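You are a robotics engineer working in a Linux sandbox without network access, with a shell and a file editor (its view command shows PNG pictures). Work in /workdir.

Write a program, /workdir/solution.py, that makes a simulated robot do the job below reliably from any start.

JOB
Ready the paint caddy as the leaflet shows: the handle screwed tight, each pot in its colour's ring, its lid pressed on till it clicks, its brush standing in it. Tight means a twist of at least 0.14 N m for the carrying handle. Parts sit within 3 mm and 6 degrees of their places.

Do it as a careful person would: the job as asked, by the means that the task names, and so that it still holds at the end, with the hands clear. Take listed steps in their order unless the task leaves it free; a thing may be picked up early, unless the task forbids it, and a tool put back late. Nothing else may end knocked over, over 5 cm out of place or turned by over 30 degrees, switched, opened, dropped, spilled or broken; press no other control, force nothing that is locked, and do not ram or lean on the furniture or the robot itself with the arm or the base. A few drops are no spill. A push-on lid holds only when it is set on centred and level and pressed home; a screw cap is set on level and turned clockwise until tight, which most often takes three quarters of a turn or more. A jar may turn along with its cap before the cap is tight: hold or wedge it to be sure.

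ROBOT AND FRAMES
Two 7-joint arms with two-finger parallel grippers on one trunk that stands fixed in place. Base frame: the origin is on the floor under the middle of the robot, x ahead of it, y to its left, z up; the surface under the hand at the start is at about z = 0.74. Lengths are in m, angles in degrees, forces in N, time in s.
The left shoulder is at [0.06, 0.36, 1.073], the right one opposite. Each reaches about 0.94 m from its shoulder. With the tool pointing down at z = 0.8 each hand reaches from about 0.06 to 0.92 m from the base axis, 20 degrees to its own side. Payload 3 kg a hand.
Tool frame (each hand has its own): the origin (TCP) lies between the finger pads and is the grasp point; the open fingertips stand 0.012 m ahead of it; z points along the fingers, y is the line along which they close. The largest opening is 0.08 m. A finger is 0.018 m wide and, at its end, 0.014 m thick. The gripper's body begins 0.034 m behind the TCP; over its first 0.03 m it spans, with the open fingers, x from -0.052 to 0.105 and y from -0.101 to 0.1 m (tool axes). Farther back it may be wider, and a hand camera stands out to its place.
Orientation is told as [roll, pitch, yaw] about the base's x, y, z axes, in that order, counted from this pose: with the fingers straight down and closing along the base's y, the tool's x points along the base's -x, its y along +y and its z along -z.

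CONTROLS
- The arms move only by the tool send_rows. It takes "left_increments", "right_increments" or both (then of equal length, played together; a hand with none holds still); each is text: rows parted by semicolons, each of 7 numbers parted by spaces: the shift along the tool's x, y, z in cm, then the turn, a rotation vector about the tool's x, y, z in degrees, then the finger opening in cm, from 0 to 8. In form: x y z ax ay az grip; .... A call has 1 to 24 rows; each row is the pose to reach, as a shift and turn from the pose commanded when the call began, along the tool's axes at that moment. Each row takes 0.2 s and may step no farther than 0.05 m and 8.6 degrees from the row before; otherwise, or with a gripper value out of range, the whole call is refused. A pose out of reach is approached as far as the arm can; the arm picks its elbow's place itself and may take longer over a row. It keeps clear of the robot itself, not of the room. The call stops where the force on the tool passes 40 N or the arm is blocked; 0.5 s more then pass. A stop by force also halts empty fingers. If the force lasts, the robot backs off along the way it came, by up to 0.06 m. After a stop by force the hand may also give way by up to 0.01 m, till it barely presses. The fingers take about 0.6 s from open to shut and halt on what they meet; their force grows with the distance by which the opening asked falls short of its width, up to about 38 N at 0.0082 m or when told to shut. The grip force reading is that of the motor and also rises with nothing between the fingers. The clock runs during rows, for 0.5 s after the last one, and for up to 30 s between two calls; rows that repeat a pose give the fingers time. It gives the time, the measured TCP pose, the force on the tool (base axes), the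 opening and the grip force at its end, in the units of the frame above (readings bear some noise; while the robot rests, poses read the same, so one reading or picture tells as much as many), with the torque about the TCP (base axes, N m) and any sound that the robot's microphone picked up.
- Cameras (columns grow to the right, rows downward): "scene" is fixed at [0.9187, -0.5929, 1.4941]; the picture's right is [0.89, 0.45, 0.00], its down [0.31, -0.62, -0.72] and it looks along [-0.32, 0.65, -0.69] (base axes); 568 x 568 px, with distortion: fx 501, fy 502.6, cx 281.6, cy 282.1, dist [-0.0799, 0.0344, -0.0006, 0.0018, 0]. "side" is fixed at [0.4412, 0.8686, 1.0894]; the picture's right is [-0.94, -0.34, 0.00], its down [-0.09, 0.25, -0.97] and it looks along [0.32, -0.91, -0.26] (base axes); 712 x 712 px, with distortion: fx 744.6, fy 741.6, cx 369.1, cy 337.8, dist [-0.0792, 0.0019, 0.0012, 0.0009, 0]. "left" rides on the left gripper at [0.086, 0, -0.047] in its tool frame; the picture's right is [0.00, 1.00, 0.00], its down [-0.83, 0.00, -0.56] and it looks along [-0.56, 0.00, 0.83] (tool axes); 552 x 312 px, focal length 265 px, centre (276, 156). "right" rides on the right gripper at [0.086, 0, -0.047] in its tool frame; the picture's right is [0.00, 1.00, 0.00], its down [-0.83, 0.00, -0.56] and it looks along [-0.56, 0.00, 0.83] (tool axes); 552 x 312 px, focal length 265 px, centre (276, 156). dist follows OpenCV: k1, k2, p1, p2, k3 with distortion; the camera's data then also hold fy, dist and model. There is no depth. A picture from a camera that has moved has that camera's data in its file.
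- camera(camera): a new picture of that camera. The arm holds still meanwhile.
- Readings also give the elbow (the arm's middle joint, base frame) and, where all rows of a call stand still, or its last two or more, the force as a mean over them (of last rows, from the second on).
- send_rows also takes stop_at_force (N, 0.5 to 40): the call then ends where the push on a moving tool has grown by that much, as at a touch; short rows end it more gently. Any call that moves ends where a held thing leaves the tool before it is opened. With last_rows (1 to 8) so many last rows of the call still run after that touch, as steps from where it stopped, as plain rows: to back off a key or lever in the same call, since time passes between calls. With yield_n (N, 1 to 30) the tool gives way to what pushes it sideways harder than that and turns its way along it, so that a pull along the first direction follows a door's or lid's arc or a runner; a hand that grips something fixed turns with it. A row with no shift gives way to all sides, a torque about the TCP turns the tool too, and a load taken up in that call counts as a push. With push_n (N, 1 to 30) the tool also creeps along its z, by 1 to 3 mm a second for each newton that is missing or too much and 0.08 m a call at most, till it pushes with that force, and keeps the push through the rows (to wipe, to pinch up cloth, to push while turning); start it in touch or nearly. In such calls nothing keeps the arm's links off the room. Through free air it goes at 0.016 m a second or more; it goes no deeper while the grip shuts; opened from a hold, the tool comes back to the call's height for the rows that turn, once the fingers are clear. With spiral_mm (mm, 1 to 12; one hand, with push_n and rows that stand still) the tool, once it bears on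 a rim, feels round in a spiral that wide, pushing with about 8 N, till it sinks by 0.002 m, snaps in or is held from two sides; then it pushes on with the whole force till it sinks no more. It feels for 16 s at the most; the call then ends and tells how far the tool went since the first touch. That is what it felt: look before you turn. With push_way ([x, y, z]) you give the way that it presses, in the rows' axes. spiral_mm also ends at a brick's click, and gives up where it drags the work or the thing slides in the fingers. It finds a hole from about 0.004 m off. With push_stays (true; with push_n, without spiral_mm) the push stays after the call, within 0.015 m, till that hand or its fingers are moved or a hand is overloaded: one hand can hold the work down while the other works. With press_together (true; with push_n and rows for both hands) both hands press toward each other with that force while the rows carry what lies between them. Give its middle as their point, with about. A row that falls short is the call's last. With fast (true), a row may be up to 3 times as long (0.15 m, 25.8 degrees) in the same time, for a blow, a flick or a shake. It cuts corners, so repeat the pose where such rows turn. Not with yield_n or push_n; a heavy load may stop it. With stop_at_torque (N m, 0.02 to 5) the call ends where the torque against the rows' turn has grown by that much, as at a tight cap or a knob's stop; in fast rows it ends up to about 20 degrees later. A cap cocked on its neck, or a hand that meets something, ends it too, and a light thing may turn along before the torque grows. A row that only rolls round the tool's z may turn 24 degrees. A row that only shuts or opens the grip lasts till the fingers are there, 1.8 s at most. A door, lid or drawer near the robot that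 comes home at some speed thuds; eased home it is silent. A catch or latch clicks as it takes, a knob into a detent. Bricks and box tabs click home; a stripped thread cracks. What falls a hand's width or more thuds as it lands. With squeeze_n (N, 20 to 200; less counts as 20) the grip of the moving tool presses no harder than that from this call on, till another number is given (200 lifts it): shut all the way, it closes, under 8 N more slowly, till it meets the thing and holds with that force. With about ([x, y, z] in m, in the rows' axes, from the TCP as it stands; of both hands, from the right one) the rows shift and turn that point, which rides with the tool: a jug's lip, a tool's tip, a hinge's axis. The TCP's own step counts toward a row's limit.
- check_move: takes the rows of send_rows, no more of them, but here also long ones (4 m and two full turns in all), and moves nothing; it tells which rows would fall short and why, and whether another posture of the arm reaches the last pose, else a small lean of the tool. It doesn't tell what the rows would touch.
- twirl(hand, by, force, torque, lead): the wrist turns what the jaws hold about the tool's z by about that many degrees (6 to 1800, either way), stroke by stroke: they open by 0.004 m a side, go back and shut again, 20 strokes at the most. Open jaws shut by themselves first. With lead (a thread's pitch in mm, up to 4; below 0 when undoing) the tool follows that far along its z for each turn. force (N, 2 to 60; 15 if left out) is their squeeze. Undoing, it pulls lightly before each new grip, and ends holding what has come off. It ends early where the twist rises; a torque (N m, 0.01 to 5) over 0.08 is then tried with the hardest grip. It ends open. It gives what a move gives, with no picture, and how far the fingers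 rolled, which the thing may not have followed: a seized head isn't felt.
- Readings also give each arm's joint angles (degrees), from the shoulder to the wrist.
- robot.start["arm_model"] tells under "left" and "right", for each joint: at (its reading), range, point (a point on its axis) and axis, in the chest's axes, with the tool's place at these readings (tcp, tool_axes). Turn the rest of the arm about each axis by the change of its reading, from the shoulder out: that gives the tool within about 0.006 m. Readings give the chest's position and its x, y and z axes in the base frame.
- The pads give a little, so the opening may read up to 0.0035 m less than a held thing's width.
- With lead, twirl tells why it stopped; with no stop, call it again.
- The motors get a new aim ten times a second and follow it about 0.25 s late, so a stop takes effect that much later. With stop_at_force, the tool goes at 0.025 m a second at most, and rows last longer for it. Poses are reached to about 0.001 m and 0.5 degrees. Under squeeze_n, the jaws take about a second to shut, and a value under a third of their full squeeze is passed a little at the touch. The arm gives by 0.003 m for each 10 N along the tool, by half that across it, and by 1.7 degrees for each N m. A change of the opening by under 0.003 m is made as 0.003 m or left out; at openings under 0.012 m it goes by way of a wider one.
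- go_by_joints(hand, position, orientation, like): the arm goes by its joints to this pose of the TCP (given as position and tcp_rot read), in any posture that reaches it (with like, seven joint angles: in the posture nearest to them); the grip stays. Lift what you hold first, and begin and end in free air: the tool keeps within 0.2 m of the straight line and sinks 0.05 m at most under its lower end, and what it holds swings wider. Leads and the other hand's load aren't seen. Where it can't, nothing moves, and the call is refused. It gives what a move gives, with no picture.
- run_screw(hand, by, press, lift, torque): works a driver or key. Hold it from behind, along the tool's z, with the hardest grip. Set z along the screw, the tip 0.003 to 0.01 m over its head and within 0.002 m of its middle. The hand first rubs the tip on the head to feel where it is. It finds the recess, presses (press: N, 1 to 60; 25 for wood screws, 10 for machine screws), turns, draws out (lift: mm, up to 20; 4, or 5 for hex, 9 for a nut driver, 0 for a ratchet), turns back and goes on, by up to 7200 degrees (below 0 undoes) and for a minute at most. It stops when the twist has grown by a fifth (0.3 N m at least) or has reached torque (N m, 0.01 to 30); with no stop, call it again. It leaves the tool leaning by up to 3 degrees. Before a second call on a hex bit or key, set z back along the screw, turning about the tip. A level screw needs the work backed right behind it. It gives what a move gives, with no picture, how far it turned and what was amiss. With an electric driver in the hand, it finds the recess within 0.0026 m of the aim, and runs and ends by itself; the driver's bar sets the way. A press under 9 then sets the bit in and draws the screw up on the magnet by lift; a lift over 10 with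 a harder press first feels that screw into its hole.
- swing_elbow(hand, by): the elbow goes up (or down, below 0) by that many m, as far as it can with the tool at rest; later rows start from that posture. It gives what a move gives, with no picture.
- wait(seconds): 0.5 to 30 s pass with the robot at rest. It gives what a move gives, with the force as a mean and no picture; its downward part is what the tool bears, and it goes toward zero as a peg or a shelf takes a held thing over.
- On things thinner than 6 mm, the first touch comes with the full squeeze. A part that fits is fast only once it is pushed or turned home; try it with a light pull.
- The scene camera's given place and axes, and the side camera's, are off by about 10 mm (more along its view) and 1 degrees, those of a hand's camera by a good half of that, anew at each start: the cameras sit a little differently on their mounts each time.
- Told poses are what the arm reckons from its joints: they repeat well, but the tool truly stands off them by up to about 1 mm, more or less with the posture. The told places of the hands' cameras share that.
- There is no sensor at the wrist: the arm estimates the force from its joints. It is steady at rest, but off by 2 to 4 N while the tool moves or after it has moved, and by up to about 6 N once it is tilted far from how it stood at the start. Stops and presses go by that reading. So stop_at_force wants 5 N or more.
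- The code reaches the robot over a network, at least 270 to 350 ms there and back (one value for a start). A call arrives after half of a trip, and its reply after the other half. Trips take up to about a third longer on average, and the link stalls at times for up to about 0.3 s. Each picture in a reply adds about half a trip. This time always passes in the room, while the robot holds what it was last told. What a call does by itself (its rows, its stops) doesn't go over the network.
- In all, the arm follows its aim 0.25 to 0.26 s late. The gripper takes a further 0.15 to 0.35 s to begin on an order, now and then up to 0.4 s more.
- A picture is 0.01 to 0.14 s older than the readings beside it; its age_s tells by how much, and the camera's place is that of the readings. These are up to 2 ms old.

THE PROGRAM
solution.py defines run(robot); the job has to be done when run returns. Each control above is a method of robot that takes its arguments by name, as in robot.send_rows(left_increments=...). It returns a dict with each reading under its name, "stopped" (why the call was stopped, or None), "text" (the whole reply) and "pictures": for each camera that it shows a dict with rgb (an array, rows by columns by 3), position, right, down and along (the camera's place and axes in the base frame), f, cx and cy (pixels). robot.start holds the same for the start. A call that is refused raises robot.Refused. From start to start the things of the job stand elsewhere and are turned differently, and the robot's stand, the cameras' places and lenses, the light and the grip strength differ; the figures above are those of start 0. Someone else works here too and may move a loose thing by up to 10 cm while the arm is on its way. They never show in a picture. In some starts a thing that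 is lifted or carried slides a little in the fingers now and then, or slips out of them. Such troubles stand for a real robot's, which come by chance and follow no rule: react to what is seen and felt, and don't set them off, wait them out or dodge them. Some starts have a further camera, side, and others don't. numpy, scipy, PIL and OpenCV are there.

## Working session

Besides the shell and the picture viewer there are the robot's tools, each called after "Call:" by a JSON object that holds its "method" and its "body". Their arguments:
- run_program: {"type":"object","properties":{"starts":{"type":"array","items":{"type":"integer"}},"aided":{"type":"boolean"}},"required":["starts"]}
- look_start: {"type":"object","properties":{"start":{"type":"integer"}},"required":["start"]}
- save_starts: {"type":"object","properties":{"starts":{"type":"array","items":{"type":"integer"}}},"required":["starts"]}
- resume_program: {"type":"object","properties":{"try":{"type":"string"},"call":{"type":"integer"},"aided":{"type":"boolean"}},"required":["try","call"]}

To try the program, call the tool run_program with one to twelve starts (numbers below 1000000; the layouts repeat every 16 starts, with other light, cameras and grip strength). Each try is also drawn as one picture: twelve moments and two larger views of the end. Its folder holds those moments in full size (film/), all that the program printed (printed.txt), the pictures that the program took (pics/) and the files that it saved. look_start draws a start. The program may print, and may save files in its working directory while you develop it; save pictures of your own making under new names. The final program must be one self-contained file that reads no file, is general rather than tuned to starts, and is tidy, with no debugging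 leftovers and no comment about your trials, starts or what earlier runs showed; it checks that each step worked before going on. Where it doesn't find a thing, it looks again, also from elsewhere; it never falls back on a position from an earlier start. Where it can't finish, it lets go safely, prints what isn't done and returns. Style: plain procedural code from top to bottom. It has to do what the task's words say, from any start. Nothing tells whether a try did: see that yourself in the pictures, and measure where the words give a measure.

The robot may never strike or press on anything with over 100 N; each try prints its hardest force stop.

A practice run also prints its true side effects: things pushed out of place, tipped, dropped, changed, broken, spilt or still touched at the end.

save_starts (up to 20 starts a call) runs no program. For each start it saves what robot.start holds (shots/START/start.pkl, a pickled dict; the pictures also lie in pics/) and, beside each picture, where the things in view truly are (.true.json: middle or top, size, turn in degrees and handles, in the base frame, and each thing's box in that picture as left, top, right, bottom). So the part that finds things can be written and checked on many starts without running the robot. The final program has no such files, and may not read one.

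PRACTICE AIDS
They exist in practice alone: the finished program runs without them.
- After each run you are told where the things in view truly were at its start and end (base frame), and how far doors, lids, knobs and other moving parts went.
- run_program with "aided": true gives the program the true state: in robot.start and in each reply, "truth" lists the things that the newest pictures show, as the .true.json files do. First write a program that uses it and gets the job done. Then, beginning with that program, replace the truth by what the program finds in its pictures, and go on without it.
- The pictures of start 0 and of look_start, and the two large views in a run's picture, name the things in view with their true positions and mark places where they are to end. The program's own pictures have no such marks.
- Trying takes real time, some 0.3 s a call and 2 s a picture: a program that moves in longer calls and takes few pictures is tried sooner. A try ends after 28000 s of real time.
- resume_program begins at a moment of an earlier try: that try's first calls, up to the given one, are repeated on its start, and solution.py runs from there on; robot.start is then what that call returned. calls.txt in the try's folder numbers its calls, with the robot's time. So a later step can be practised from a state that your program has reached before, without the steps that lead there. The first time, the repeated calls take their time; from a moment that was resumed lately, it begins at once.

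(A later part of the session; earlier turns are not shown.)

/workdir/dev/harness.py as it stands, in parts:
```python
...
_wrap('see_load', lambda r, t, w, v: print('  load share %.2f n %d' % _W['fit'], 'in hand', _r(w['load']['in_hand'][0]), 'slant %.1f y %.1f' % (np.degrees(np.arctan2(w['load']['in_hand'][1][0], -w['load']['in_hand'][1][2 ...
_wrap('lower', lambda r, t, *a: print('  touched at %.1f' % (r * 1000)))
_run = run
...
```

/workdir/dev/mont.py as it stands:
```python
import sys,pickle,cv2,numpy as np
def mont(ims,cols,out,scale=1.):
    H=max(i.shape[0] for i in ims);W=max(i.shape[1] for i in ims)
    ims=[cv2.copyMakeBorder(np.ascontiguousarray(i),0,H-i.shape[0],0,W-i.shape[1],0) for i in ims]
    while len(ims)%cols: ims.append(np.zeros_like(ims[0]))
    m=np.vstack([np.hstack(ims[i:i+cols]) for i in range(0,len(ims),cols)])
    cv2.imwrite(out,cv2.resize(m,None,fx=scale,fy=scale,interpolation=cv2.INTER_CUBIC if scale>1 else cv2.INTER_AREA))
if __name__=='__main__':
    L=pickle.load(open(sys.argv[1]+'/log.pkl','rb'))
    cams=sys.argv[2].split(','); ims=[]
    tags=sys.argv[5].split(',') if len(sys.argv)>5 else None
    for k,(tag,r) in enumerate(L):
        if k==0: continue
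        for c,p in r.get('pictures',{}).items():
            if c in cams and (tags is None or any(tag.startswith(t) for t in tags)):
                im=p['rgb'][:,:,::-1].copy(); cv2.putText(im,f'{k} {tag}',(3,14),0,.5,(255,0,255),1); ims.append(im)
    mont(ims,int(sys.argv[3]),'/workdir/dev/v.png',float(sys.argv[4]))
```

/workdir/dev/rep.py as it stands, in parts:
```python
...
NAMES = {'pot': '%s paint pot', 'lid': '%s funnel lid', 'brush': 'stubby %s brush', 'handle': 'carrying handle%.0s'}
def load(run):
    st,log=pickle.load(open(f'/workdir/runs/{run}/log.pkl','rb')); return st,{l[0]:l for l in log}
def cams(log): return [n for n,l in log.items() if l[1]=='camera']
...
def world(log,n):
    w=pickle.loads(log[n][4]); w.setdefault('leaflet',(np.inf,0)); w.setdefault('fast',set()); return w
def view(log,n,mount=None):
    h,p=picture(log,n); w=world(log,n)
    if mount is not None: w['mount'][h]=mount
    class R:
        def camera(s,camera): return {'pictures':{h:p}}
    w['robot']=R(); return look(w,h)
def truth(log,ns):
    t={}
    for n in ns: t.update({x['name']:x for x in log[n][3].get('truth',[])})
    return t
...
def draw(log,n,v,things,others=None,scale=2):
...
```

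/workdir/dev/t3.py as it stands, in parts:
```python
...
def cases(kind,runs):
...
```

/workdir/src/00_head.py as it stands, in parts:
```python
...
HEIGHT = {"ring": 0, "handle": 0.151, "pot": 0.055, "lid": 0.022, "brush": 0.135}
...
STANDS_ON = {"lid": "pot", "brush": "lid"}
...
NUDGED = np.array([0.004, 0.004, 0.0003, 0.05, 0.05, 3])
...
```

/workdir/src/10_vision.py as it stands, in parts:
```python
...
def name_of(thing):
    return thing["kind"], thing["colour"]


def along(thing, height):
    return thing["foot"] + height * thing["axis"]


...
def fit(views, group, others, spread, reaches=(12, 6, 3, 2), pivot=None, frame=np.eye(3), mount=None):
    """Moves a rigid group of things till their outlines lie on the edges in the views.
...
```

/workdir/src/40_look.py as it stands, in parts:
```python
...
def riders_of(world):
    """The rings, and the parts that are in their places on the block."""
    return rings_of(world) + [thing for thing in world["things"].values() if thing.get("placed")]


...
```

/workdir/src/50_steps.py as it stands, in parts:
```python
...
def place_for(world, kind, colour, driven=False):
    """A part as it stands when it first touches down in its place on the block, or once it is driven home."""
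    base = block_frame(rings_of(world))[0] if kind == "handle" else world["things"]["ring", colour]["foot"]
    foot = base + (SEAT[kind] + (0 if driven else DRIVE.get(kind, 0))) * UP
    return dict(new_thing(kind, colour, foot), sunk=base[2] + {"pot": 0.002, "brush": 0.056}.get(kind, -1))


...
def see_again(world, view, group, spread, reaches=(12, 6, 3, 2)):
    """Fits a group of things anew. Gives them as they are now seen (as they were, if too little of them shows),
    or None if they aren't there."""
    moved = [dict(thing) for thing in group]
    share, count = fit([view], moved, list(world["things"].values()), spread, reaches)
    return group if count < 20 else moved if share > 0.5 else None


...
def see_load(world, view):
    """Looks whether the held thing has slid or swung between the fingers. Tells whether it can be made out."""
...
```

Call:
{"method": "run_program", "body": {"starts": [3,4,5], "aided": true}}

```text
start 3: the program ran to its end; ended at 535 s after 298 calls; force stops 0; side effects: none; picture: runs/016_start3/film.png
truly, at the start (base frame, m): paint caddy block middle [0.65, 0.185, 0.762], turned 76.0 degrees; red paint pot middle [0.665, 0.445, 0.771], turned -112.0 degrees; stubby red brush middle [0.74, -0.133, 0.811], turned -87.0 degrees; yellow paint pot middle [0.596, 0.444, 0.771], turned -87.0 degrees; stubby yellow brush middle [0.591, -0.14, 0.811], turned -87.0 degrees; blue paint pot middle [0.746, 0.546, 0.771], turned -87.0 degrees; stubby blue brush middle [0.665, -0.137, 0.811], turned -87.0 degrees; carrying handle middle [0.746, 0.446, 0.819], turned 93.0 degrees; red funnel lid middle [0.653, -0.03, 0.755], turned -74.0 degrees; yellow funnel lid middle [0.575, -0.043, 0.755], turned 93.0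 degrees; blue funnel lid middle [0.746, -0.032, 0.755], turned 93.0 degrees; lid and brush tray middle [0.662, -0.079, 0.764], turned -87.0 degrees; paint pot tray middle [0.664, 0.492, 0.749], turned -87.0 degrees; paint caddy leaflet middle [0.915, 0.2, 0.873], turned -90.0 degrees
truly, at the end (base frame, m): paint caddy block middle [0.656, 0.188, 0.762], turned 73.0 degrees; red paint pot middle [0.684, 0.123, 0.779], turned -163.0 degrees; stubby red brush middle [0.684, 0.123, 0.824], turned -18.0 degrees; yellow paint pot middle [0.611, 0.201, 0.779], turned -90.0 degrees; stubby yellow brush middle [0.611, 0.202, 0.823], turned -87.0 degrees; blue paint pot middle [0.716, 0.226, 0.779], turned -87.0 degrees; stubby blue brush middle [0.716, 0.226, 0.823], turned -86.0 degrees; carrying handle middle [0.671, 0.183, 0.846], turned -141.0 degrees; red funnel lid middle [0.684, 0.123, 0.81], turned 125.0 degrees; yellow funnel lid middle [0.611, 0.201, 0.81], turned 80.0 degrees; blue funnel lid middle [0.716, 0.226, 0.81], turned 33.0 degrees; paint pot tray middle [0.664, 0.492, 0.749], turned -87.0 degrees
The paint caddy is ready.
real 878 calls 298

start 4: the program ran to its end; ended at 574 s after 327 calls; force stops 0; side effects: none; picture: runs/016_start4/film.png
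truly, at the start (base frame, m): paint caddy block middle [0.648, 0.16, 0.762], turned -179.0 degrees; red paint pot middle [0.657, 0.466, 0.771], turned 156.0 degrees; stubby red brush middle [0.79, -0.188, 0.811], turned -90.0 degrees; yellow paint pot middle [0.645, 0.385, 0.771], turned -90.0 degrees; stubby yellow brush middle [0.64, -0.188, 0.811], turned -90.0 degrees; blue paint pot middle [0.8, 0.48, 0.771], turned -90.0 degrees; stubby blue brush middle [0.715, -0.188, 0.811], turned -90.0 degrees; carrying handle middle [0.795, 0.38, 0.819], turned 90.0 degrees; red funnel lid middle [0.708, -0.076, 0.755], turned 108.0 degrees; yellow funnel lid middle [0.629, -0.09, 0.755], turned 90.0 degrees; blue funnel lid middle [0.801, -0.088, 0.755], turned 90.0 degrees; paint pot tray middle [0.715, 0.43, 0.749], turned -90.0 degrees; lid and brush tray middle [0.715, -0.13, 0.764], turned -90.0 degrees; paint caddy leaflet middle [0.969, 0.182, 0.873], turned -89.0 degrees
truly, at the end (base frame, m): paint caddy block middle [0.65, 0.164, 0.762], turned -179.0 degrees; red paint pot middle [0.703, 0.211, 0.779], turned 158.0 degrees; stubby red brush middle [0.703, 0.209, 0.824], turned -161.0 degrees; yellow paint pot middle [0.65, 0.117, 0.779], turned -90.0 degrees; stubby yellow brush middle [0.65, 0.116, 0.823], turned -70.0 degrees; blue paint pot middle [0.596, 0.21, 0.779], turned -91.0 degrees; stubby blue brush middle [0.596, 0.21, 0.823], turned -90.0 degrees; carrying handle middle [0.649, 0.179, 0.846], turned 172.0 degrees; red funnel lid middle [0.703, 0.211, 0.81], turned 49.0 degrees; yellow funnel lid middle [0.65, 0.117, 0.81], turned 142.0 degrees; blue funnel lid middle [0.596, 0.21, 0.81], turned 111.0 degrees; yellow painting shirt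 middle [0.597, 0.908, 0.772], its own corners (two of the hem, then the upper outer ends) [[0.58, 0.862, 0.741], [0.585, 0.927, 0.741], [0.58, 0.994, 0.741], [0.638, 0.847, 0.741]], the middle of its top edge [0.59, 0.949, 0.774], 19% lying open
The paint caddy is ready.
real 967 calls 327

start 5: the program ran to its end; ended at 541 s after 302 calls; force stops 0; side effects: none; picture: runs/016_start5/film.png
truly, at the start (base frame, m): paint caddy block middle [0.635, 0.111, 0.762], turned 107.0 degrees; red paint pot middle [0.611, 0.428, 0.771], turned -97.0 degrees; stubby red brush middle [0.734, -0.224, 0.811], turned -88.0 degrees; yellow paint pot middle [0.59, 0.325, 0.771], turned -86.0 degrees; stubby yellow brush middle [0.584, -0.23, 0.811], turned -88.0 degrees; blue paint pot middle [0.737, 0.432, 0.771], turned -86.0 degrees; stubby blue brush middle [0.659, -0.227, 0.811], turned -88.0 degrees; carrying handle middle [0.74, 0.332, 0.819], turned 94.0 degrees; red funnel lid middle [0.655, -0.124, 0.755], turned 92.0 degrees; yellow funnel lid middle [0.569, -0.133, 0.755], turned 92.0 degrees; blue funnel lid middle [0.741, -0.124, 0.755], turned 92.0 degrees; lid and brush tray middle [0.657, -0.169, 0.764], turned -88.0 degrees; paint pot tray middle [0.656, 0.375, 0.749], turned -86.0 degrees; paint caddy leaflet middle [0.915, 0.1, 0.873], turned -90.0 degrees
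truly, at the end (base frame, m): paint caddy block middle [0.641, 0.112, 0.762], turned 103.0 degrees; red paint pot middle [0.699, 0.07, 0.779], turned -128.0 degrees; stubby red brush middle [0.698, 0.07, 0.823], turned -88.0 degrees; yellow paint pot middle [0.596, 0.101, 0.779], turned -74.0 degrees; stubby yellow brush middle [0.596, 0.101, 0.823], turned -87.0 degrees; blue paint pot middle [0.673, 0.175, 0.779], turned -89.0 degrees; stubby blue brush middle [0.673, 0.175, 0.823], turned -107.0 degrees; carrying handle middle [0.656, 0.116, 0.846], turned -153.0 degrees; red funnel lid middle [0.699, 0.07, 0.81], turned 35.0 degrees; yellow funnel lid middle [0.596, 0.101, 0.81], turned 83.0 degrees; blue funnel lid middle [0.673, 0.175, 0.81], turned 50.0 degrees; yellow painting shirt middle [0.547, 0.858, 0.772], its own corners (two of the hem, then the upper outer ends) [[0.53, 0.812, 0.741], [0.535, 0.877, 0.741], [0.53, 0.944, 0.741], [0.588, 0.797, 0.741]], the middle of its top edge [0.54, 0.899, 0.774], 19% lying open
The paint caddy is ready.
real 901 calls 302
```

```bash
cd /workdir; cat > dev/sum.sh <<'E'
#!/bin/bash
# brief log of a run
grep -v "^  #" runs/$1/full.txt | sed -e 's/ foot [-0-9. ]*ax [-0-9. ]*s[0-9.]*//' -e 's/| true [-0-9 ]*tilt/| tilt/' | cut -c1-130
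E
chmod +x dev/sum.sh; dev/sum.sh 016_start3; for s in 4 5; do dev/sum.sh 016_start$s | grep -E "touched|NOT|few|route|====" | tr '\n' ';' | sed -e 's/  touched at/ t/g' -e 's/=====/\n/g'; echo; done; cat runs/016_start3/printed.txt | tail -20
```

```text
  stock 1.3s missing [] leaflet [0.83 0.2 ] 
  calibrated right -1.0 -5.8 1.4 -2.4 -3.8 6.9 stud 664.3 181.0 769.4 share 1.00
  calibrated left -1.1 -3.2 -7.5 6.8 2.3 1.8 stud 665.0 180.5 770.5 share 1.00
===== ('handle', 'brown') real 98
  stock 1.5s missing [] leaflet [0.815 0.2  ] 
  plan 0.5s left [  0.746   0.445   0.878   0.      0.    -50.   ] None
  see ok 1.06 n 119 brown handle | tilt 0 err 0.3 -1.4 0.1
  held 0.94 n 149 in hand 0.4 -0.2 133.8 slant -0.2 brown handle | tilt 0 err 0.3 -1.0 -0.9
  load share 1.14 n 149 in hand 0.4 -0.2 133.8 slant -0.2 y 0.2 brown handle | tilt 0 err 0.6 -0.5 0.1
  see ok 1.00 n 186 stud 665.1 180.5 770.5 yaw 75.91
  touched at -0.8
  see ok 1.00 n 201 stud 665.7 180.9 770.4 yaw 75.50
  see ok 1.00 n 211 stud 666.6 181.0 770.5 yaw 75.15
  see ok 1.00 n 213 stud 666.7 180.9 770.4 yaw 75.16
  see ok 1.00 n 212 stud 667.3 180.9 770.3 yaw 75.29
  see ok 1.00 n 211 stud 667.2 180.8 770.4 yaw 75.26
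  see ok 1.00 n 213 stud 668.0 181.1 770.4 yaw 75.00
  see ok 1.00 n 219 stud 670.4 182.0 770.4 yaw 73.09
  see ok 1.00 n 161 stud 670.7 182.0 770.4 yaw 73.36
  see ok 1.20 n 119 brown handle | tilt 0 err -0.5 -1.0 -0.1
===== ('pot', 'blue') real 367
  plan 0.5s left [  0.747   0.545   0.786   0.    -20.    -90.   ] None
  see ok 0.93 n 136 blue pot | tilt 0 err 0.6 -1.2 0.7
  held 0.88 n 103 in hand 14.3 0.1 41.7 slant -20.2 blue pot | tilt 0 err 0.2 -1.3 -0.2
  load share 0.96 n 93 in hand 14.3 0.1 41.7 slant -20.2 y 0.2 blue pot | tilt 0 err 0.3 -2.0 -0.1
  see ok 0.67 n 175 stud 670.9 182.1 770.2 yaw 73.32
  touched at -0.8
  see ok 0.78 n 149 stud 671.0 182.1 770.3 yaw 73.34
  see ok 1.00 n 62 blue pot | tilt 0 err 0.3 -1.0 0.9
===== ('pot', 'red') real 410
  plan 0.7s left [   0.665    0.445    0.786    0.     -20.    -160.   ] None
  see ok 0.96 n 135 red pot | tilt 0 err -0.7 -1.0 0.6
  held 0.91 n 103 in hand 15.2 0.5 41.3 slant -20.1 red pot | tilt 0 err -0.4 -1.7 0.8
  load share 0.93 n 94 in hand 15.2 0.5 41.3 slant -20.1 y -0.4 red pot | tilt 0 err -0.7 -0.7 -0.2
  see ok 0.99 n 166 stud 670.5 182.0 770.3 yaw 73.20
  touched at 0.2
  see ok 1.00 n 147 stud 670.7 182.0 770.4 yaw 73.26
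  see ok 0.98 n 61 red pot | tilt 0 err 0.4 -0.6 0.7
===== ('pot', 'yellow') real 451
  plan 0.6s left [  0.596   0.443   0.786   0.    -20.    -60.   ] None
  see ok 0.94 n 137 yellow pot | tilt 0 err 0.1 -1.2 0.2
  held 0.96 n 103 in hand 15.8 0.4 40.8 slant -20.7 yellow pot | tilt 0 err 0.0 -1.2 0.5
  load share 0.97 n 93 in hand 15.8 0.4 40.8 slant -20.7 y -0.2 yellow pot | tilt 1 err 0.7 -1.4 -0.4
  see ok 0.96 n 168 stud 671.1 182.4 770.3 yaw 73.59
  touched at -0.5
  see ok 0.90 n 155 stud 670.9 182.0 770.4 yaw 73.48
  see ok 0.97 n 61 yellow pot | tilt 0 err 1.2 -1.3 0.4
===== ('lid', 'blue') real 486
  plan 1.1s left [  0.746  -0.034   0.764   0.    -20.    -30.   ] None
  see ok 0.94 n 118 blue lid | tilt 0 err 0.3 -1.2 1.0
  held 0.79 n 149 in hand 8.2 0.1 19.5 slant -20.1 blue lid | tilt 0 err 0.1 -0.8 0.6
  load share 0.91 n 125 in hand 8.2 0.1 19.5 slant -20.1 y 0.2 blue lid | tilt 1 err 0.3 -1.1 0.2
  see ok 0.91 n 172 stud 670.8 182.1 770.2 yaw 73.21
  see ok 1.00 n 41 blue pot | tilt 0 err 0.1 -1.4 0.8
  touched at -0.5
  see ok 0.87 n 126 stud 670.8 181.9 769.9 yaw 73.13
  see ok 1.00 n 81 blue lid | tilt 0 err -0.1 -1.0 1.1
===== ('lid', 'red') real 552
  plan 1.2s left [ 6.53e-01 -3.10e-02  7.64e-01  0.00e+00 -2.00e+01 -4.00e+01] None
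  see ok 0.99 n 117 red lid | tilt 0 err -0.3 -0.8 0.7
  held 0.82 n 125 in hand 6.4 0.2 19.0 slant -21.0 red lid | tilt 0 err -0.0 -0.6 0.8
  load share 0.88 n 105 in hand 6.4 0.2 19.0 slant -21.0 y -0.1 red lid | tilt 1 err -0.2 -0.8 0.1
  see ok 0.86 n 164 stud 670.5 182.1 770.1 yaw 73.19
  see ok 0.98 n 44 red pot | tilt 0 err -1.4 -0.5 0.6
  touched at -0.0
  see ok 0.99 n 153 stud 670.7 182.1 769.9 yaw 73.21
  see ok 1.00 n 81 red lid | tilt 0 err 0.6 -1.0 0.9
===== ('lid', 'yellow') real 630
  plan 1.2s left [  0.574  -0.045   0.764   0.    -20.    -10.   ] None
  see ok 0.99 n 117 yellow lid | tilt 0 err -1.1 -1.3 0.8
  held 0.65 n 120 in hand 6.3 0.2 19.1 slant -20.1 yellow lid | tilt 0 err -0.4 -0.4 0.5
  load share 0.83 n 101 in hand 6.3 0.2 19.1 slant -20.1 y -0.0 yellow lid | tilt 0 err -0.4 -1.3 0.1
  see ok 0.95 n 111 stud 671.3 182.0 770.2 yaw 73.31
  see ok 0.85 n 39 yellow pot | tilt 0 err 0.4 -0.8 0.6
  touched at -0.1
  see ok 0.96 n 140 stud 671.0 181.9 770.2 yaw 73.30
  see ok 0.99 n 81 yellow lid | tilt 0 err -0.2 -0.8 1.4
===== ('brush', 'blue') real 711
  plan 0.5s left [  0.665  -0.138   0.866   0.    -20.    -90.   ] None
  see ok 0.94 n 98 blue brush | tilt 0 err 0.5 -1.8 1.0
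  held 0.93 n 123 in hand 41.1 0.5 112.1 slant -20.6 blue brush | tilt 0 err 0.4 -2.6 1.1
  load share 0.98 n 123 in hand 41.1 0.5 112.1 slant -20.6 y -0.1 blue brush | tilt 0 err 0.3 -2.4 0.3
  see ok 0.87 n 149 stud 670.9 182.1 770.4 yaw 73.29
  see ok 0.84 n 45 blue lid | tilt 0 err 0.2 -1.4 0.9
  touched at -0.3
  see ok 0.94 n 176 stud 671.0 182.2 770.3 yaw 73.23
  see ok 1.00 n 48 blue brush | tilt 0 err 0.6 -2.0 0.7
===== ('brush', 'red') real 759
  plan 0.5s left [  0.74   -0.134   0.864   0.    -20.    -20.   ] None
  see ok 0.92 n 98 red brush | tilt 0 err 1.4 -1.3 1.0
  held 0.92 n 123 in hand 40.8 -0.2 112.1 slant -20.3 red brush | tilt 0 err 1.8 -1.4 1.0
  load share 0.91 n 123 in hand 40.8 -0.2 112.1 slant -20.3 y 0.2 red brush | tilt 0 err 0.4 -0.1 0.1
  see ok 0.82 n 154 stud 670.3 181.6 770.3 yaw 73.04
  see ok 0.84 n 45 red lid | tilt 0 err -0.1 -0.9 0.8
  touched at -0.3
  see ok 0.93 n 166 stud 670.5 182.1 770.2 yaw 73.02
  see ok 1.00 n 47 red brush | tilt 1 err -0.2 -0.6 0.3
===== ('brush', 'yellow') real 807
  plan 0.5s left [  0.59   -0.141   0.867   0.    -20.    -60.   ] None
  see ok 0.98 n 98 yellow brush | tilt 0 err -0.2 -2.1 1.0
  held 0.97 n 125 in hand 40.9 0.0 113.3 slant -20.5 yellow brush | tilt 0 err 0.8 -3.3 0.0
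  load share 0.96 n 124 in hand 40.9 0.0 113.3 slant -20.5 y 0.1 yellow brush | tilt 1 err 1.3 -2.5 0.7
  see ok 0.93 n 135 stud 671.2 182.1 770.5 yaw 73.41
  see ok 0.87 n 53 yellow lid | tilt 0 err 0.7 -1.6 0.9
  touched at -0.8
  see ok 1.00 n 151 stud 670.6 182.2 770.4 yaw 73.35
  see ok 1.00 n 47 yellow brush | tilt 0 err 0.3 -1.8 1.0
  checked []
The paint caddy is ready.

 ('handle', 'brown') real 89; t -1.3;
 ('pot', 'red') real 356; t -0.0;
 ('pot', 'yellow') real 400; t -0.7;
 ('pot', 'blue') real 443; t -0.2;
 ('lid', 'red') real 483; t 0.2;
 ('lid', 'yellow') real 554; t -0.6;
 ('lid', 'blue') real 629; t 0.6;
 ('brush', 'red') real 718;  see few 0.00 n 0 red lid | tilt 0 err 0.3 2.9 1.2;  see few 0.00 n 0 red lid | tilt 0 err 0.3 3.1 1.1; t 33.0; t 29.4; t 28.7; t 29.3; t 28.8; t 1.8;
 ('brush', 'yellow') real 836; t -0.7;
 ('brush', 'blue') real 892; t -0.1;

 ('handle', 'brown') real 94; t -0.4;
 ('pot', 'red') real 360; t 0.1;
 ('pot', 'blue') real 413; t -0.4;
 ('pot', 'yellow') real 449; t -0.2;
 ('lid', 'red') real 484; t 0.9;
 ('lid', 'blue') real 549; t 0.2;
 ('lid', 'yellow') real 624; t 0.2;
 ('brush', 'red') real 695; t 26.8; t -2.2;
 ('brush', 'blue') real 760; t 34.3; t 0.8;
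 ('brush', 'yellow') real 834; t 0.7;
The paint caddy is ready.
real 878 calls 298
```

View /workdir/runs/016_start4/film.png

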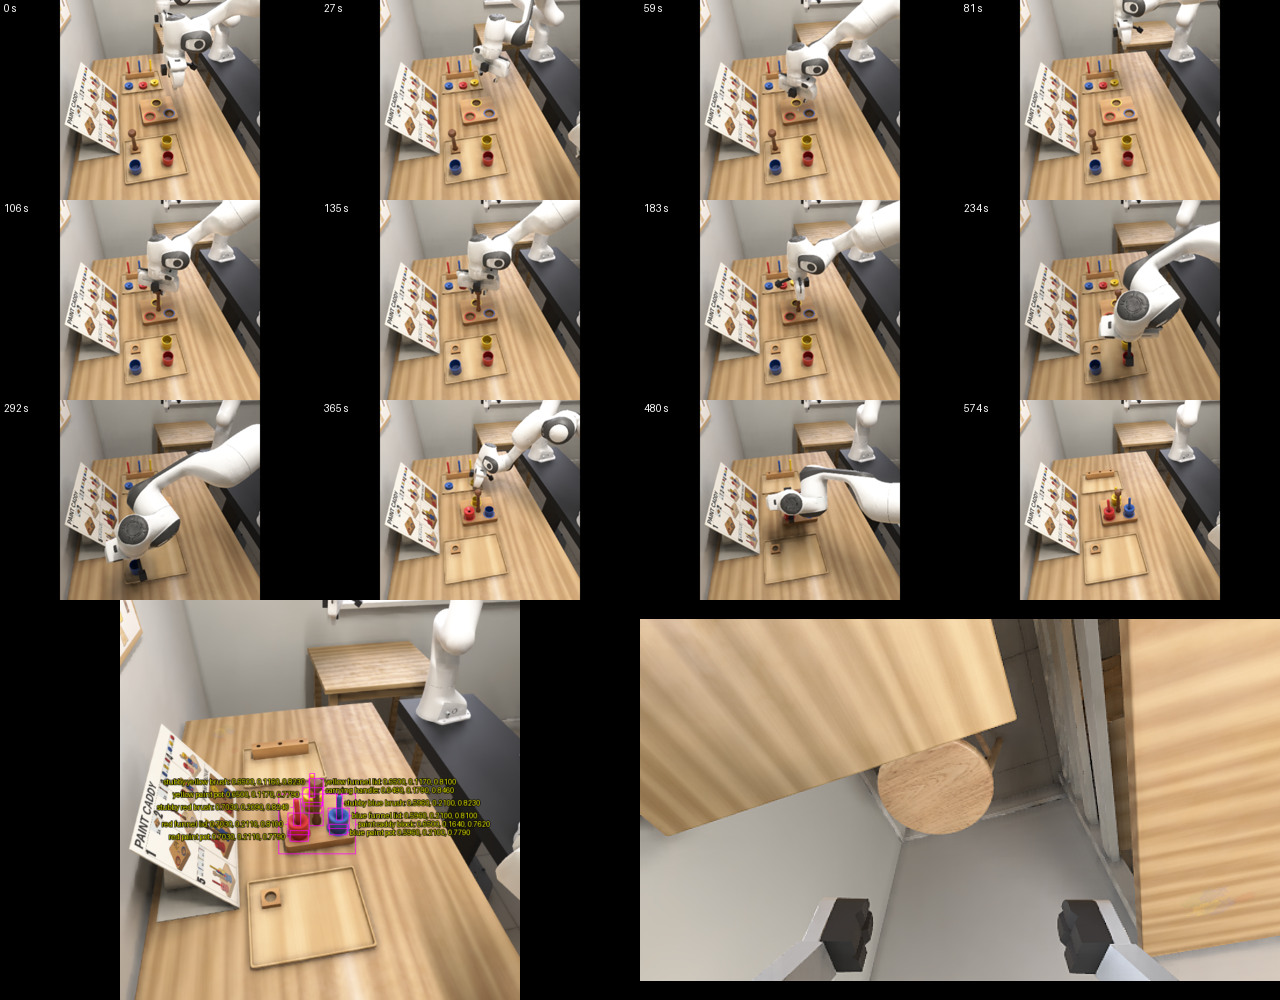

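```bash
cd /workdir; awk '/===== \(.brush., .red.\)/,/===== \(.brush., .yellow/' runs/016_start4/full.txt | cut -c1-200; awk '/===== \(.brush., .red.\)/,/===== \(.brush., .yellow/' runs/016_start5/full.txt | grep -v "^  #" | cut -c1-200
```

```text
===== ('brush', 'red') real 718
  plan 0.9s left [  0.785  -0.189   0.867   0.    -50.    -20.   ] None
  #248 r n=24  t=441 p=418.1 -680.6 1041.0 r=0.0 0.0 -20.2 F=-0.2 1.4 0.4 Tz=0.02 o=67.1/0 
  #249 r n=2  t=442 p=418.1 -679.4 1040.7 r=0.0 0.0 -20.2 F=0.8 0.1 0.9 Tz=0.04 o=67.1/0 
  #251 l n=24  t=449 p=785.4 -189.1 972.4 r=0.2 -49.9 -20.1 F=1.7 2.4 -2.2 Tz=-0.34 o=31.3/0 
  #252 l n=3  t=450 p=785.3 -188.7 924.3 r=0.2 -50.1 -20.1 F=1.3 1.9 -0.7 Tz=-0.32 o=31.3/0 
  #253 picture left
  see ok 1.00 n 79 red brush foot 791.9 -187.6 743.6 ax -0.1 -0.4 s0.87 | true 790 -188 811 tilt 0 err 1.7 -0.1 0.1
  #254 l n=2  t=453 p=790.8 -188.7 901.9 r=0.2 -49.9 -20.1 F=0.8 2.3 -0.6 Tz=-0.34 o=31.3/0 
  #255 l n=2 _force=8 t=455 p=792.0 -188.1 862.2 r=-0.5 -49.9 -19.6 F=1.5 2.2 -1.5 Tz=-0.33 o=31.3/0 
  #256 l n=1 eeze_n=200 t=457 p=791.1 -188.1 863.0 r=-0.5 -50.0 -19.6 F=2.6 1.9 -1.2 Tz=-0.35 o=12.1/43 
  #257 picture left
  held 0.88 n 122 in hand 92.9 1.6 76.8 slant -50.4 red brush foot 791.4 -188.0 743.6 ax -0.1 -0.4 s0.87 | true 790 -188 811 tilt 0 err 1.3 -0.5 0.1
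  #258 l n=4  t=459 p=791.5 -187.4 941.7 r=-0.5 -49.9 -19.5 F=2.0 1.3 -0.7 Tz=-0.32 o=11.9/42 
  #260 l n=19  t=464 p=704.4 209.0 953.4 r=-0.9 -50.5 -90.6 F=0.0 1.7 -0.3 Tz=-0.19 o=11.9/43 
  #261 picture left
  load share 0.98 n 123 in hand 92.9 1.6 76.8 slant -50.4 y -0.9 red brush foot 705.5 207.4 834.2 ax -0.3 0.5 s0.87 | true 704 210 902 tilt 1 err 1.2 -2.0 -0.3
  see ok 0.97 n 37 stud 650.1 181.0 770.7 yaw -178.97
  see few 0.00 n 0 red lid foot 703.3 212.9 800.2 ax 0.1 -0.0 s0.68 | true 703 210 810 tilt 0 err 0.3 2.9 1.2
  #262 l n=1  t=466 p=703.4 213.3 951.4 r=-1.7 -50.4 -90.5 F=-0.3 2.0 -1.9 Tz=-0.07 o=11.9/43 
  #263 picture left
  load share 0.89 n 124 in hand 92.9 1.6 76.8 slant -50.4 y -0.9 red brush foot 703.0 211.8 832.1 ax 0.2 0.5 s0.87 | true 703 214 900 tilt 1 err 0.2 -1.6 -0.4
  see ok 0.97 n 34 stud 650.1 181.3 770.6 yaw -179.13
  see few 0.00 n 0 red lid foot 703.3 213.1 800.1 ax 0.1 -0.0 s0.68 | true 703 210 810 tilt 0 err 0.3 3.1 1.1
  #264 l n=1  t=467 p=703.5 214.5 950.5 r=-1.7 -50.4 -90.0 F=0.5 2.0 -1.6 Tz=-0.07 o=11.9/43 
  #265 l n=24 _force=6 t=471 p=703.8 212.8 908.9 r=-1.6 -50.4 -90.1 F=0.8 1.1 0.1 Tz=-0.24 o=11.9/43 STOP 
  touched at 33.0
  #266 l n=1  t=472 p=703.5 214.0 912.8 r=-1.7 -50.4 -90.0 F=0.4 1.9 -0.4 Tz=-0.24 o=11.9/43 
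  #267 l n=1  t=473 p=703.6 214.6 912.9 r=-1.7 -50.5 -90.0 F=0.6 1.0 -1.3 Tz=-0.24 o=11.9/43 
  #268 l n=15 _force=6 t=475 p=703.1 214.5 905.3 r=-1.5 -50.5 -90.1 F=1.6 2.5 0.0 Tz=-0.24 o=11.9/43 STOP 
  touched at 29.4
  #269 l n=1  t=476 p=703.4 215.1 908.6 r=-1.7 -50.4 -90.0 F=1.0 1.6 -1.1 Tz=-0.29 o=11.9/42 
  #270 l n=1  t=477 p=702.6 211.6 908.7 r=-1.6 -50.4 -90.0 F=0.5 2.6 -0.2 Tz=-0.25 o=11.9/43 
  #271 l n=13 _force=6 t=479 p=703.0 211.5 904.6 r=-1.6 -50.4 -90.0 F=0.5 2.4 -0.1 Tz=-0.24 o=11.9/43 STOP 
  touched at 28.7
  #272 l n=1  t=480 p=702.9 211.5 907.8 r=-1.6 -50.4 -90.0 F=1.6 2.8 -1.7 Tz=-0.34 o=11.9/44 
  #273 l n=1  t=481 p=705.1 214.1 907.8 r=-1.7 -50.4 -90.0 F=0.5 2.4 -1.7 Tz=-0.20 o=11.9/43 
  #274 l n=13 _force=6 t=482 p=705.3 213.7 905.2 r=-1.7 -50.5 -90.0 F=0.3 2.1 0.9 Tz=-0.19 o=11.9/43 STOP 
  touched at 29.3
  #275 l n=1  t=483 p=704.5 214.1 908.7 r=-1.7 -50.4 -90.0 F=0.9 3.3 -1.5 Tz=-0.33 o=11.9/43 
  #276 l n=1  t=484 p=702.3 213.2 909.0 r=-1.6 -50.4 -90.0 F=1.3 2.4 -1.6 Tz=-0.37 o=11.9/43 
  #277 l n=14 _force=6 t=486 p=702.7 212.3 904.7 r=-1.6 -50.4 -90.1 F=1.5 2.2 -0.4 Tz=-0.20 o=11.9/43 STOP 
  touched at 28.8
  #278 l n=1  t=487 p=702.0 213.3 908.3 r=-1.7 -50.4 -90.0 F=0.9 2.1 -2.4 Tz=-0.17 o=11.9/43 
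  #279 l n=1  t=488 p=702.6 216.4 908.3 r=-1.6 -50.5 -90.0 F=1.4 2.0 -2.7 Tz=-0.20 o=11.9/43 
  #280 l n=13 _force=6 t=491 p=703.5 215.8 877.7 r=-1.6 -50.4 -90.1 F=0.8 0.8 -1.6 Tz=-0.20 o=11.9/43 STOP 
  touched at 1.8
  #281 l n=1  t=493 p=703.5 217.1 877.4 r=-1.5 -50.4 -90.1 F=0.6 2.4 -1.9 Tz=-0.14 o=24.8/0 
  #282 l n=3  t=494 p=703.4 216.8 932.4 r=-1.5 -50.3 -90.1 F=1.6 3.5 -2.1 Tz=-0.26 o=24.8/0 
  #283 picture left
  see ok 0.66 n 58 stud 651.8 182.3 770.6 yaw 179.58
  see ok 0.96 n 77 red brush foot 703.2 214.5 757.8 ax 0.6 -0.0 s0.87 | true 703 216 826 tilt 1 err 0.9 -1.5 -0.7
===== ('brush', 'yellow') real 836
===== ('brush', 'red') real 695
  plan 0.9s right [  0.734  -0.224   0.866   0.    -20.    120.   ] None
  see ok 0.80 n 113 red brush foot 734.2 -224.4 745.0 ax -0.0 0.1 s0.83 | true 734 -224 811 tilt 0 err 0.1 -0.3 1.5
  held 0.87 n 109 in hand 41.7 0.2 112.3 slant -20.3 red brush foot 734.3 -223.8 744.9 ax -0.0 0.1 s0.83 | true 734 -224 811 tilt 0 err 0.3 0.3 1.4
  load share 0.87 n 111 in hand 43.0 0.2 113.6 slant -20.8 y 0.0 red brush foot 699.5 71.9 831.2 ax -0.3 0.1 s0.83 | true 699 72 900 tilt 0 err 0.1 0.0 -1.3
  see ok 0.55 n 166 stud 656.8 115.7 770.3 yaw 103.20
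  see ok 0.66 n 61 red lid foot 698.8 70.3 799.8 ax -0.0 0.0 s0.93 | true 698 72 810 tilt 0 err 0.8 -1.7 0.8
  touched at 26.8
  touched at -2.2
  see ok 0.51 n 176 stud 657.9 114.9 770.0 yaw 102.89
  see ok 0.96 n 53 red brush foot 699.5 69.9 754.7 ax -0.2 0.0 s0.83 | true 698 70 823 tilt 0 err 1.2 -0.1 -0.8
===== ('brush', 'blue') real 760
  plan 0.5s left [  0.661  -0.23    0.862   0.    -20.    -40.   ] None
  see ok 0.94 n 101 blue brush foot 658.5 -227.5 745.1 ax 0.1 0.1 s0.79 | true 659 -227 811 tilt 0 err -0.4 -0.3 1.6
  held 0.89 n 133 in hand 42.2 0.3 112.9 slant -20.7 blue brush foot 658.3 -228.7 745.1 ax 0.1 0.1 s0.79 | true 658 -228 811 tilt 0 err 0.3 -0.5 1.6
  load share 0.91 n 133 in hand 42.2 0.3 112.9 slant -20.7 y -0.1 blue brush foot 677.3 174.1 834.0 ax -0.4 0.3 s0.79 | true 676 175 900 tilt 0 err 0.8 -0.6 1.5
  see ok 0.89 n 125 stud 655.7 114.8 770.1 yaw 103.02
  see ok 0.84 n 44 blue lid foot 673.7 174.0 799.6 ax 0.0 0.0 s0.87 | true 673 174 810 tilt 0 err 0.7 -0.0 0.6
  touched at 34.3
  touched at 0.8
  see ok 0.92 n 155 stud 655.3 114.8 770.2 yaw 103.04
  see ok 0.93 n 46 blue brush foot 672.9 174.0 756.7 ax 0.1 0.0 s0.79 | true 673 175 823 tilt 0 err 0.0 -1.0 1.2
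===== ('brush', 'yellow') real 834
```

```bash
cd /workdir; cat > dev/t13.py <<'E'
from rep import *
from t3 import cases
import copy
V={'now':(NUDGED,NUDGED*0.4),'even':(np.array([.0012,.0012,.001,.05,.05,.7]),np.array([.0006,.0006,.0006,.05,.05,1])),
   'tight':(np.array([.0004,.0004,.0003,.05,.05,.25]),np.array([.0003,.0003,.0002,.05,.05,1])),
   'tight2':(np.array([.0002,.0002,.00015,.05,.05,.12]),np.array([.00015,.00015,.0001,.05,.05,1]))}
E={k:[] for k in V}
for kind in ('pot','lid','brush'):
  for run,log,n,w0 in cases(kind,sys.argv[1:]):
    if run=='014_start14' and n>400: continue
    v=view(log,n); tr=truth(log,[n]); l=w0['load']; col=l['colour']
    if np.linalg.norm((l['foot']-w0['things']['ring',col]['foot'])[:2])>0.02: continue
    end=truth(log,cams(log)); 
    # true place: next truth of the pot of that colour in its ring
    true=None
    for m in cams(log):
        if m>=n:
            x=truth(log,[m]).get(NAMES['pot']%col)
            if x and abs(x['centre'][2]-0.779)<0.002: true=np.array(x['centre']); break
    if true is None or NAMES[kind]%col not in tr: continue
    s='%s %3d %-5s %-6s lean %3.0f '%(run[:3]+run[9:],n,kind,col,w0['reading'][log[n][2]['camera']+'_tcp_rot'][1])
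    for k,(a,b) in V.items():
        w=copy.deepcopy(w0); see_load(w,v); l=w['load']; el=along(l,HEIGHT[kind]/2)-tr[NAMES[kind]%col]['centre']
        r=riders_of(w)
        seen=see_again(w,v,r,a) or r
        for x,y in zip(r,seen): x.update(y)
        g=place_for(w,kind,col)['foot']
        if kind in STANDS_ON:
            seen=see_again(w,v,[w['things'][STANDS_ON[kind],col]],b,(6,3,2))
            if seen: g=seen[0]['foot']
        e=(g-true-el)[:2]*1000; E[k].append(np.linalg.norm(e)); s+=' | %5.1f %5.1f'%tuple(e)
    if max(E[k][-1] for k in V)>2: print(s)
for k in V: print(k,len(E[k]),'rms %.2f'%np.sqrt(np.mean(np.square(E[k]))),np.percentile(E[k],[50,90,100]).round(1))
E
python3 dev/t13.py 016_start3 016_start4 016_start5 014_start8 014_start14
```

```text
0164 234 lid   blue   lean -20  |   0.4  -0.3 |  -0.1  -0.1 |  -0.1  -0.0 |   1.1   2.6
0148 237 lid   red    lean -20  |   0.8   0.3 |   1.3  -0.1 |   1.3   0.0 |   1.9   0.9
0163 284 brush yellow lean -21  |  -0.6   0.9 |  -0.9   1.6 |  -0.7   1.6 |  -0.9   1.9
0164 261 brush red    lean -50  |  -0.9   4.9 |  -1.2   2.1 |  -1.4   1.4 |  -1.4   1.4
0164 294 brush yellow lean -20  |  -1.2  -0.5 |  -1.0  -0.4 |   0.1   1.5 |   0.4   2.9
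0165 269 brush blue   lean -21  |  -0.0   0.5 |  -0.1   0.8 |   0.2   0.6 |   2.4   0.7
0165 288 brush yellow lean -20  |  -0.9  -0.5 |  -1.1  -0.4 |  -2.1   0.2 |  -2.4  -1.4
01414 312 brush red    lean -40  |  -0.9   3.0 |  -0.8   2.6 |  -0.8   2.5 |  -0.8   2.1
01414 337 brush yellow lean -20  |   0.4   1.3 |  -0.7   0.5 |  -2.3  -0.3 |  -3.1  -0.9
now 45 rms 1.33 [1.  1.5 5. ]
even 45 rms 1.12 [0.9 1.4 2.7]
tight 45 rms 1.20 [1.  1.7 2.6]
tight2 45 rms 1.51 [1.1 2.4 3.3]
```

```bash
cd /workdir; grep -B3 -E "see ok 0\.[56][0-9] n [0-9]* stud" runs/016_start*/full.txt | grep -E "picture|stud" | cut -c1-120; cat > dev/t14.py <<'E'
from rep import *
from mont import mont
ims=[]
for a in sys.argv[1:]:
    run,n=a.split(':'); n=int(n); st,log=load(run); w=world(log,n); v=view(log,n)
    if w['load']: see_load(w,v)
    r=[dict(x) for x in riders_of(w)]; print(fit([v],r,list(w['things'].values()),NUDGED), [(name_of(x),fit([v],[dict(x)],list(w['things'].values()),NUDGED*1e-4,(2,))) for x in r if x['kind'] not in('handle','brush')])
    ims.append(draw(log,n,v,[x for x in r if x['kind'] not in('handle','brush')],list(w['things'].values())))
mont(ims,2,'dev/v.png',0.9)
E
grep calibrated runs/016_start5/full.txt
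```

```text
runs/016_start3/full.txt-  #136 picture left
runs/016_start3/full.txt:  see ok 0.67 n 175 stud 670.9 182.1 770.2 yaw 73.32
runs/016_start4/full.txt-  #283 picture left
runs/016_start4/full.txt:  see ok 0.66 n 58 stud 651.8 182.3 770.6 yaw 179.58
runs/016_start5/full.txt-  #247 picture right
runs/016_start5/full.txt:  see ok 0.55 n 166 stud 656.8 115.7 770.3 yaw 103.20
runs/016_start5/full.txt-  #255 picture right
runs/016_start5/full.txt:  see ok 0.51 n 176 stud 657.9 114.9 770.0 yaw 102.89
  calibrated right 3.5 -4.6 10.4 3.3 -6.6 -2.3 stud 649.8 116.4 767.5 share 1.00
  calibrated left -1.2 1.1 -7.1 -9.2 -7.9 -0.9 stud 649.3 115.6 771.1 share 1.00
```

```bash
cd /workdir; python3 dev/t14.py 016_start5:247 016_start5:255 016_start3:136 016_start4:283
```

```text
(np.float64(0.5481927710843374), 166) [(('ring', 'red'), (np.float64(0.875), 8)), (('ring', 'yellow'), (np.float64(0.9444444444444444), 18)), (('ring', 'blue'), (np.float64(0.4), 10)), (('pot', 'red'), (np.float64(0.0), 0)), (('pot', 'yellow'), (np.float64(0.0), 0)), (('pot', 'blue'), (np.float64(0.0), 0)), (('lid', 'red'), (np.float64(0.75), 60)), (('lid', 'yellow'), (np.float64(0.43478260869565216), 46)), (('lid', 'blue'), (np.float64(0.041666666666666664), 24))]
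(np.float64(0.5113636363636364), 176) [(('ring', 'red'), (np.float64(0.38095238095238093), 21)), (('ring', 'yellow'), (np.float64(1.0), 18)), (('ring', 'blue'), (np.float64(0.0), 8)), (('pot', 'red'), (np.float64(0.0), 0)), (('pot', 'yellow'), (np.float64(0.0), 0)), (('pot', 'blue'), (np.float64(0.0), 0)), (('lid', 'red'), (np.float64(0.7777777777777778), 54)), (('lid', 'yellow'), (np.float64(0.4375), 48)), (('lid', 'blue'), (np.float64(0.1111111111111111), 27))]
(np.float64(0.6685714285714286), 175) [(('ring', 'red'), (np.float64(0.0), 0)), (('ring', 'yellow'), (np.float64(0.43137254901960786), 102)), (('ring', 'blue'), (np.float64(1.0), 73))]
(np.float64(0.6551724137931034), 58) [(('ring', 'red'), (np.float64(0.0), 0)), (('ring', 'yellow'), (np.float64(0.0), 3)), (('ring', 'blue'), (np.float64(0.0), 0)), (('pot', 'red'), (np.float64(0.0), 0)), (('pot', 'yellow'), (np.float64(1.0), 1)), (('pot', 'blue'), (np.float64(0.0), 0)), (('lid', 'red'), (np.float64(0.7142857142857143), 7)), (('lid', 'yellow'), (np.float64(0.696969696969697), 33)), (('lid', 'blue'), (np.float64(0.6428571428571429), 14))]
```

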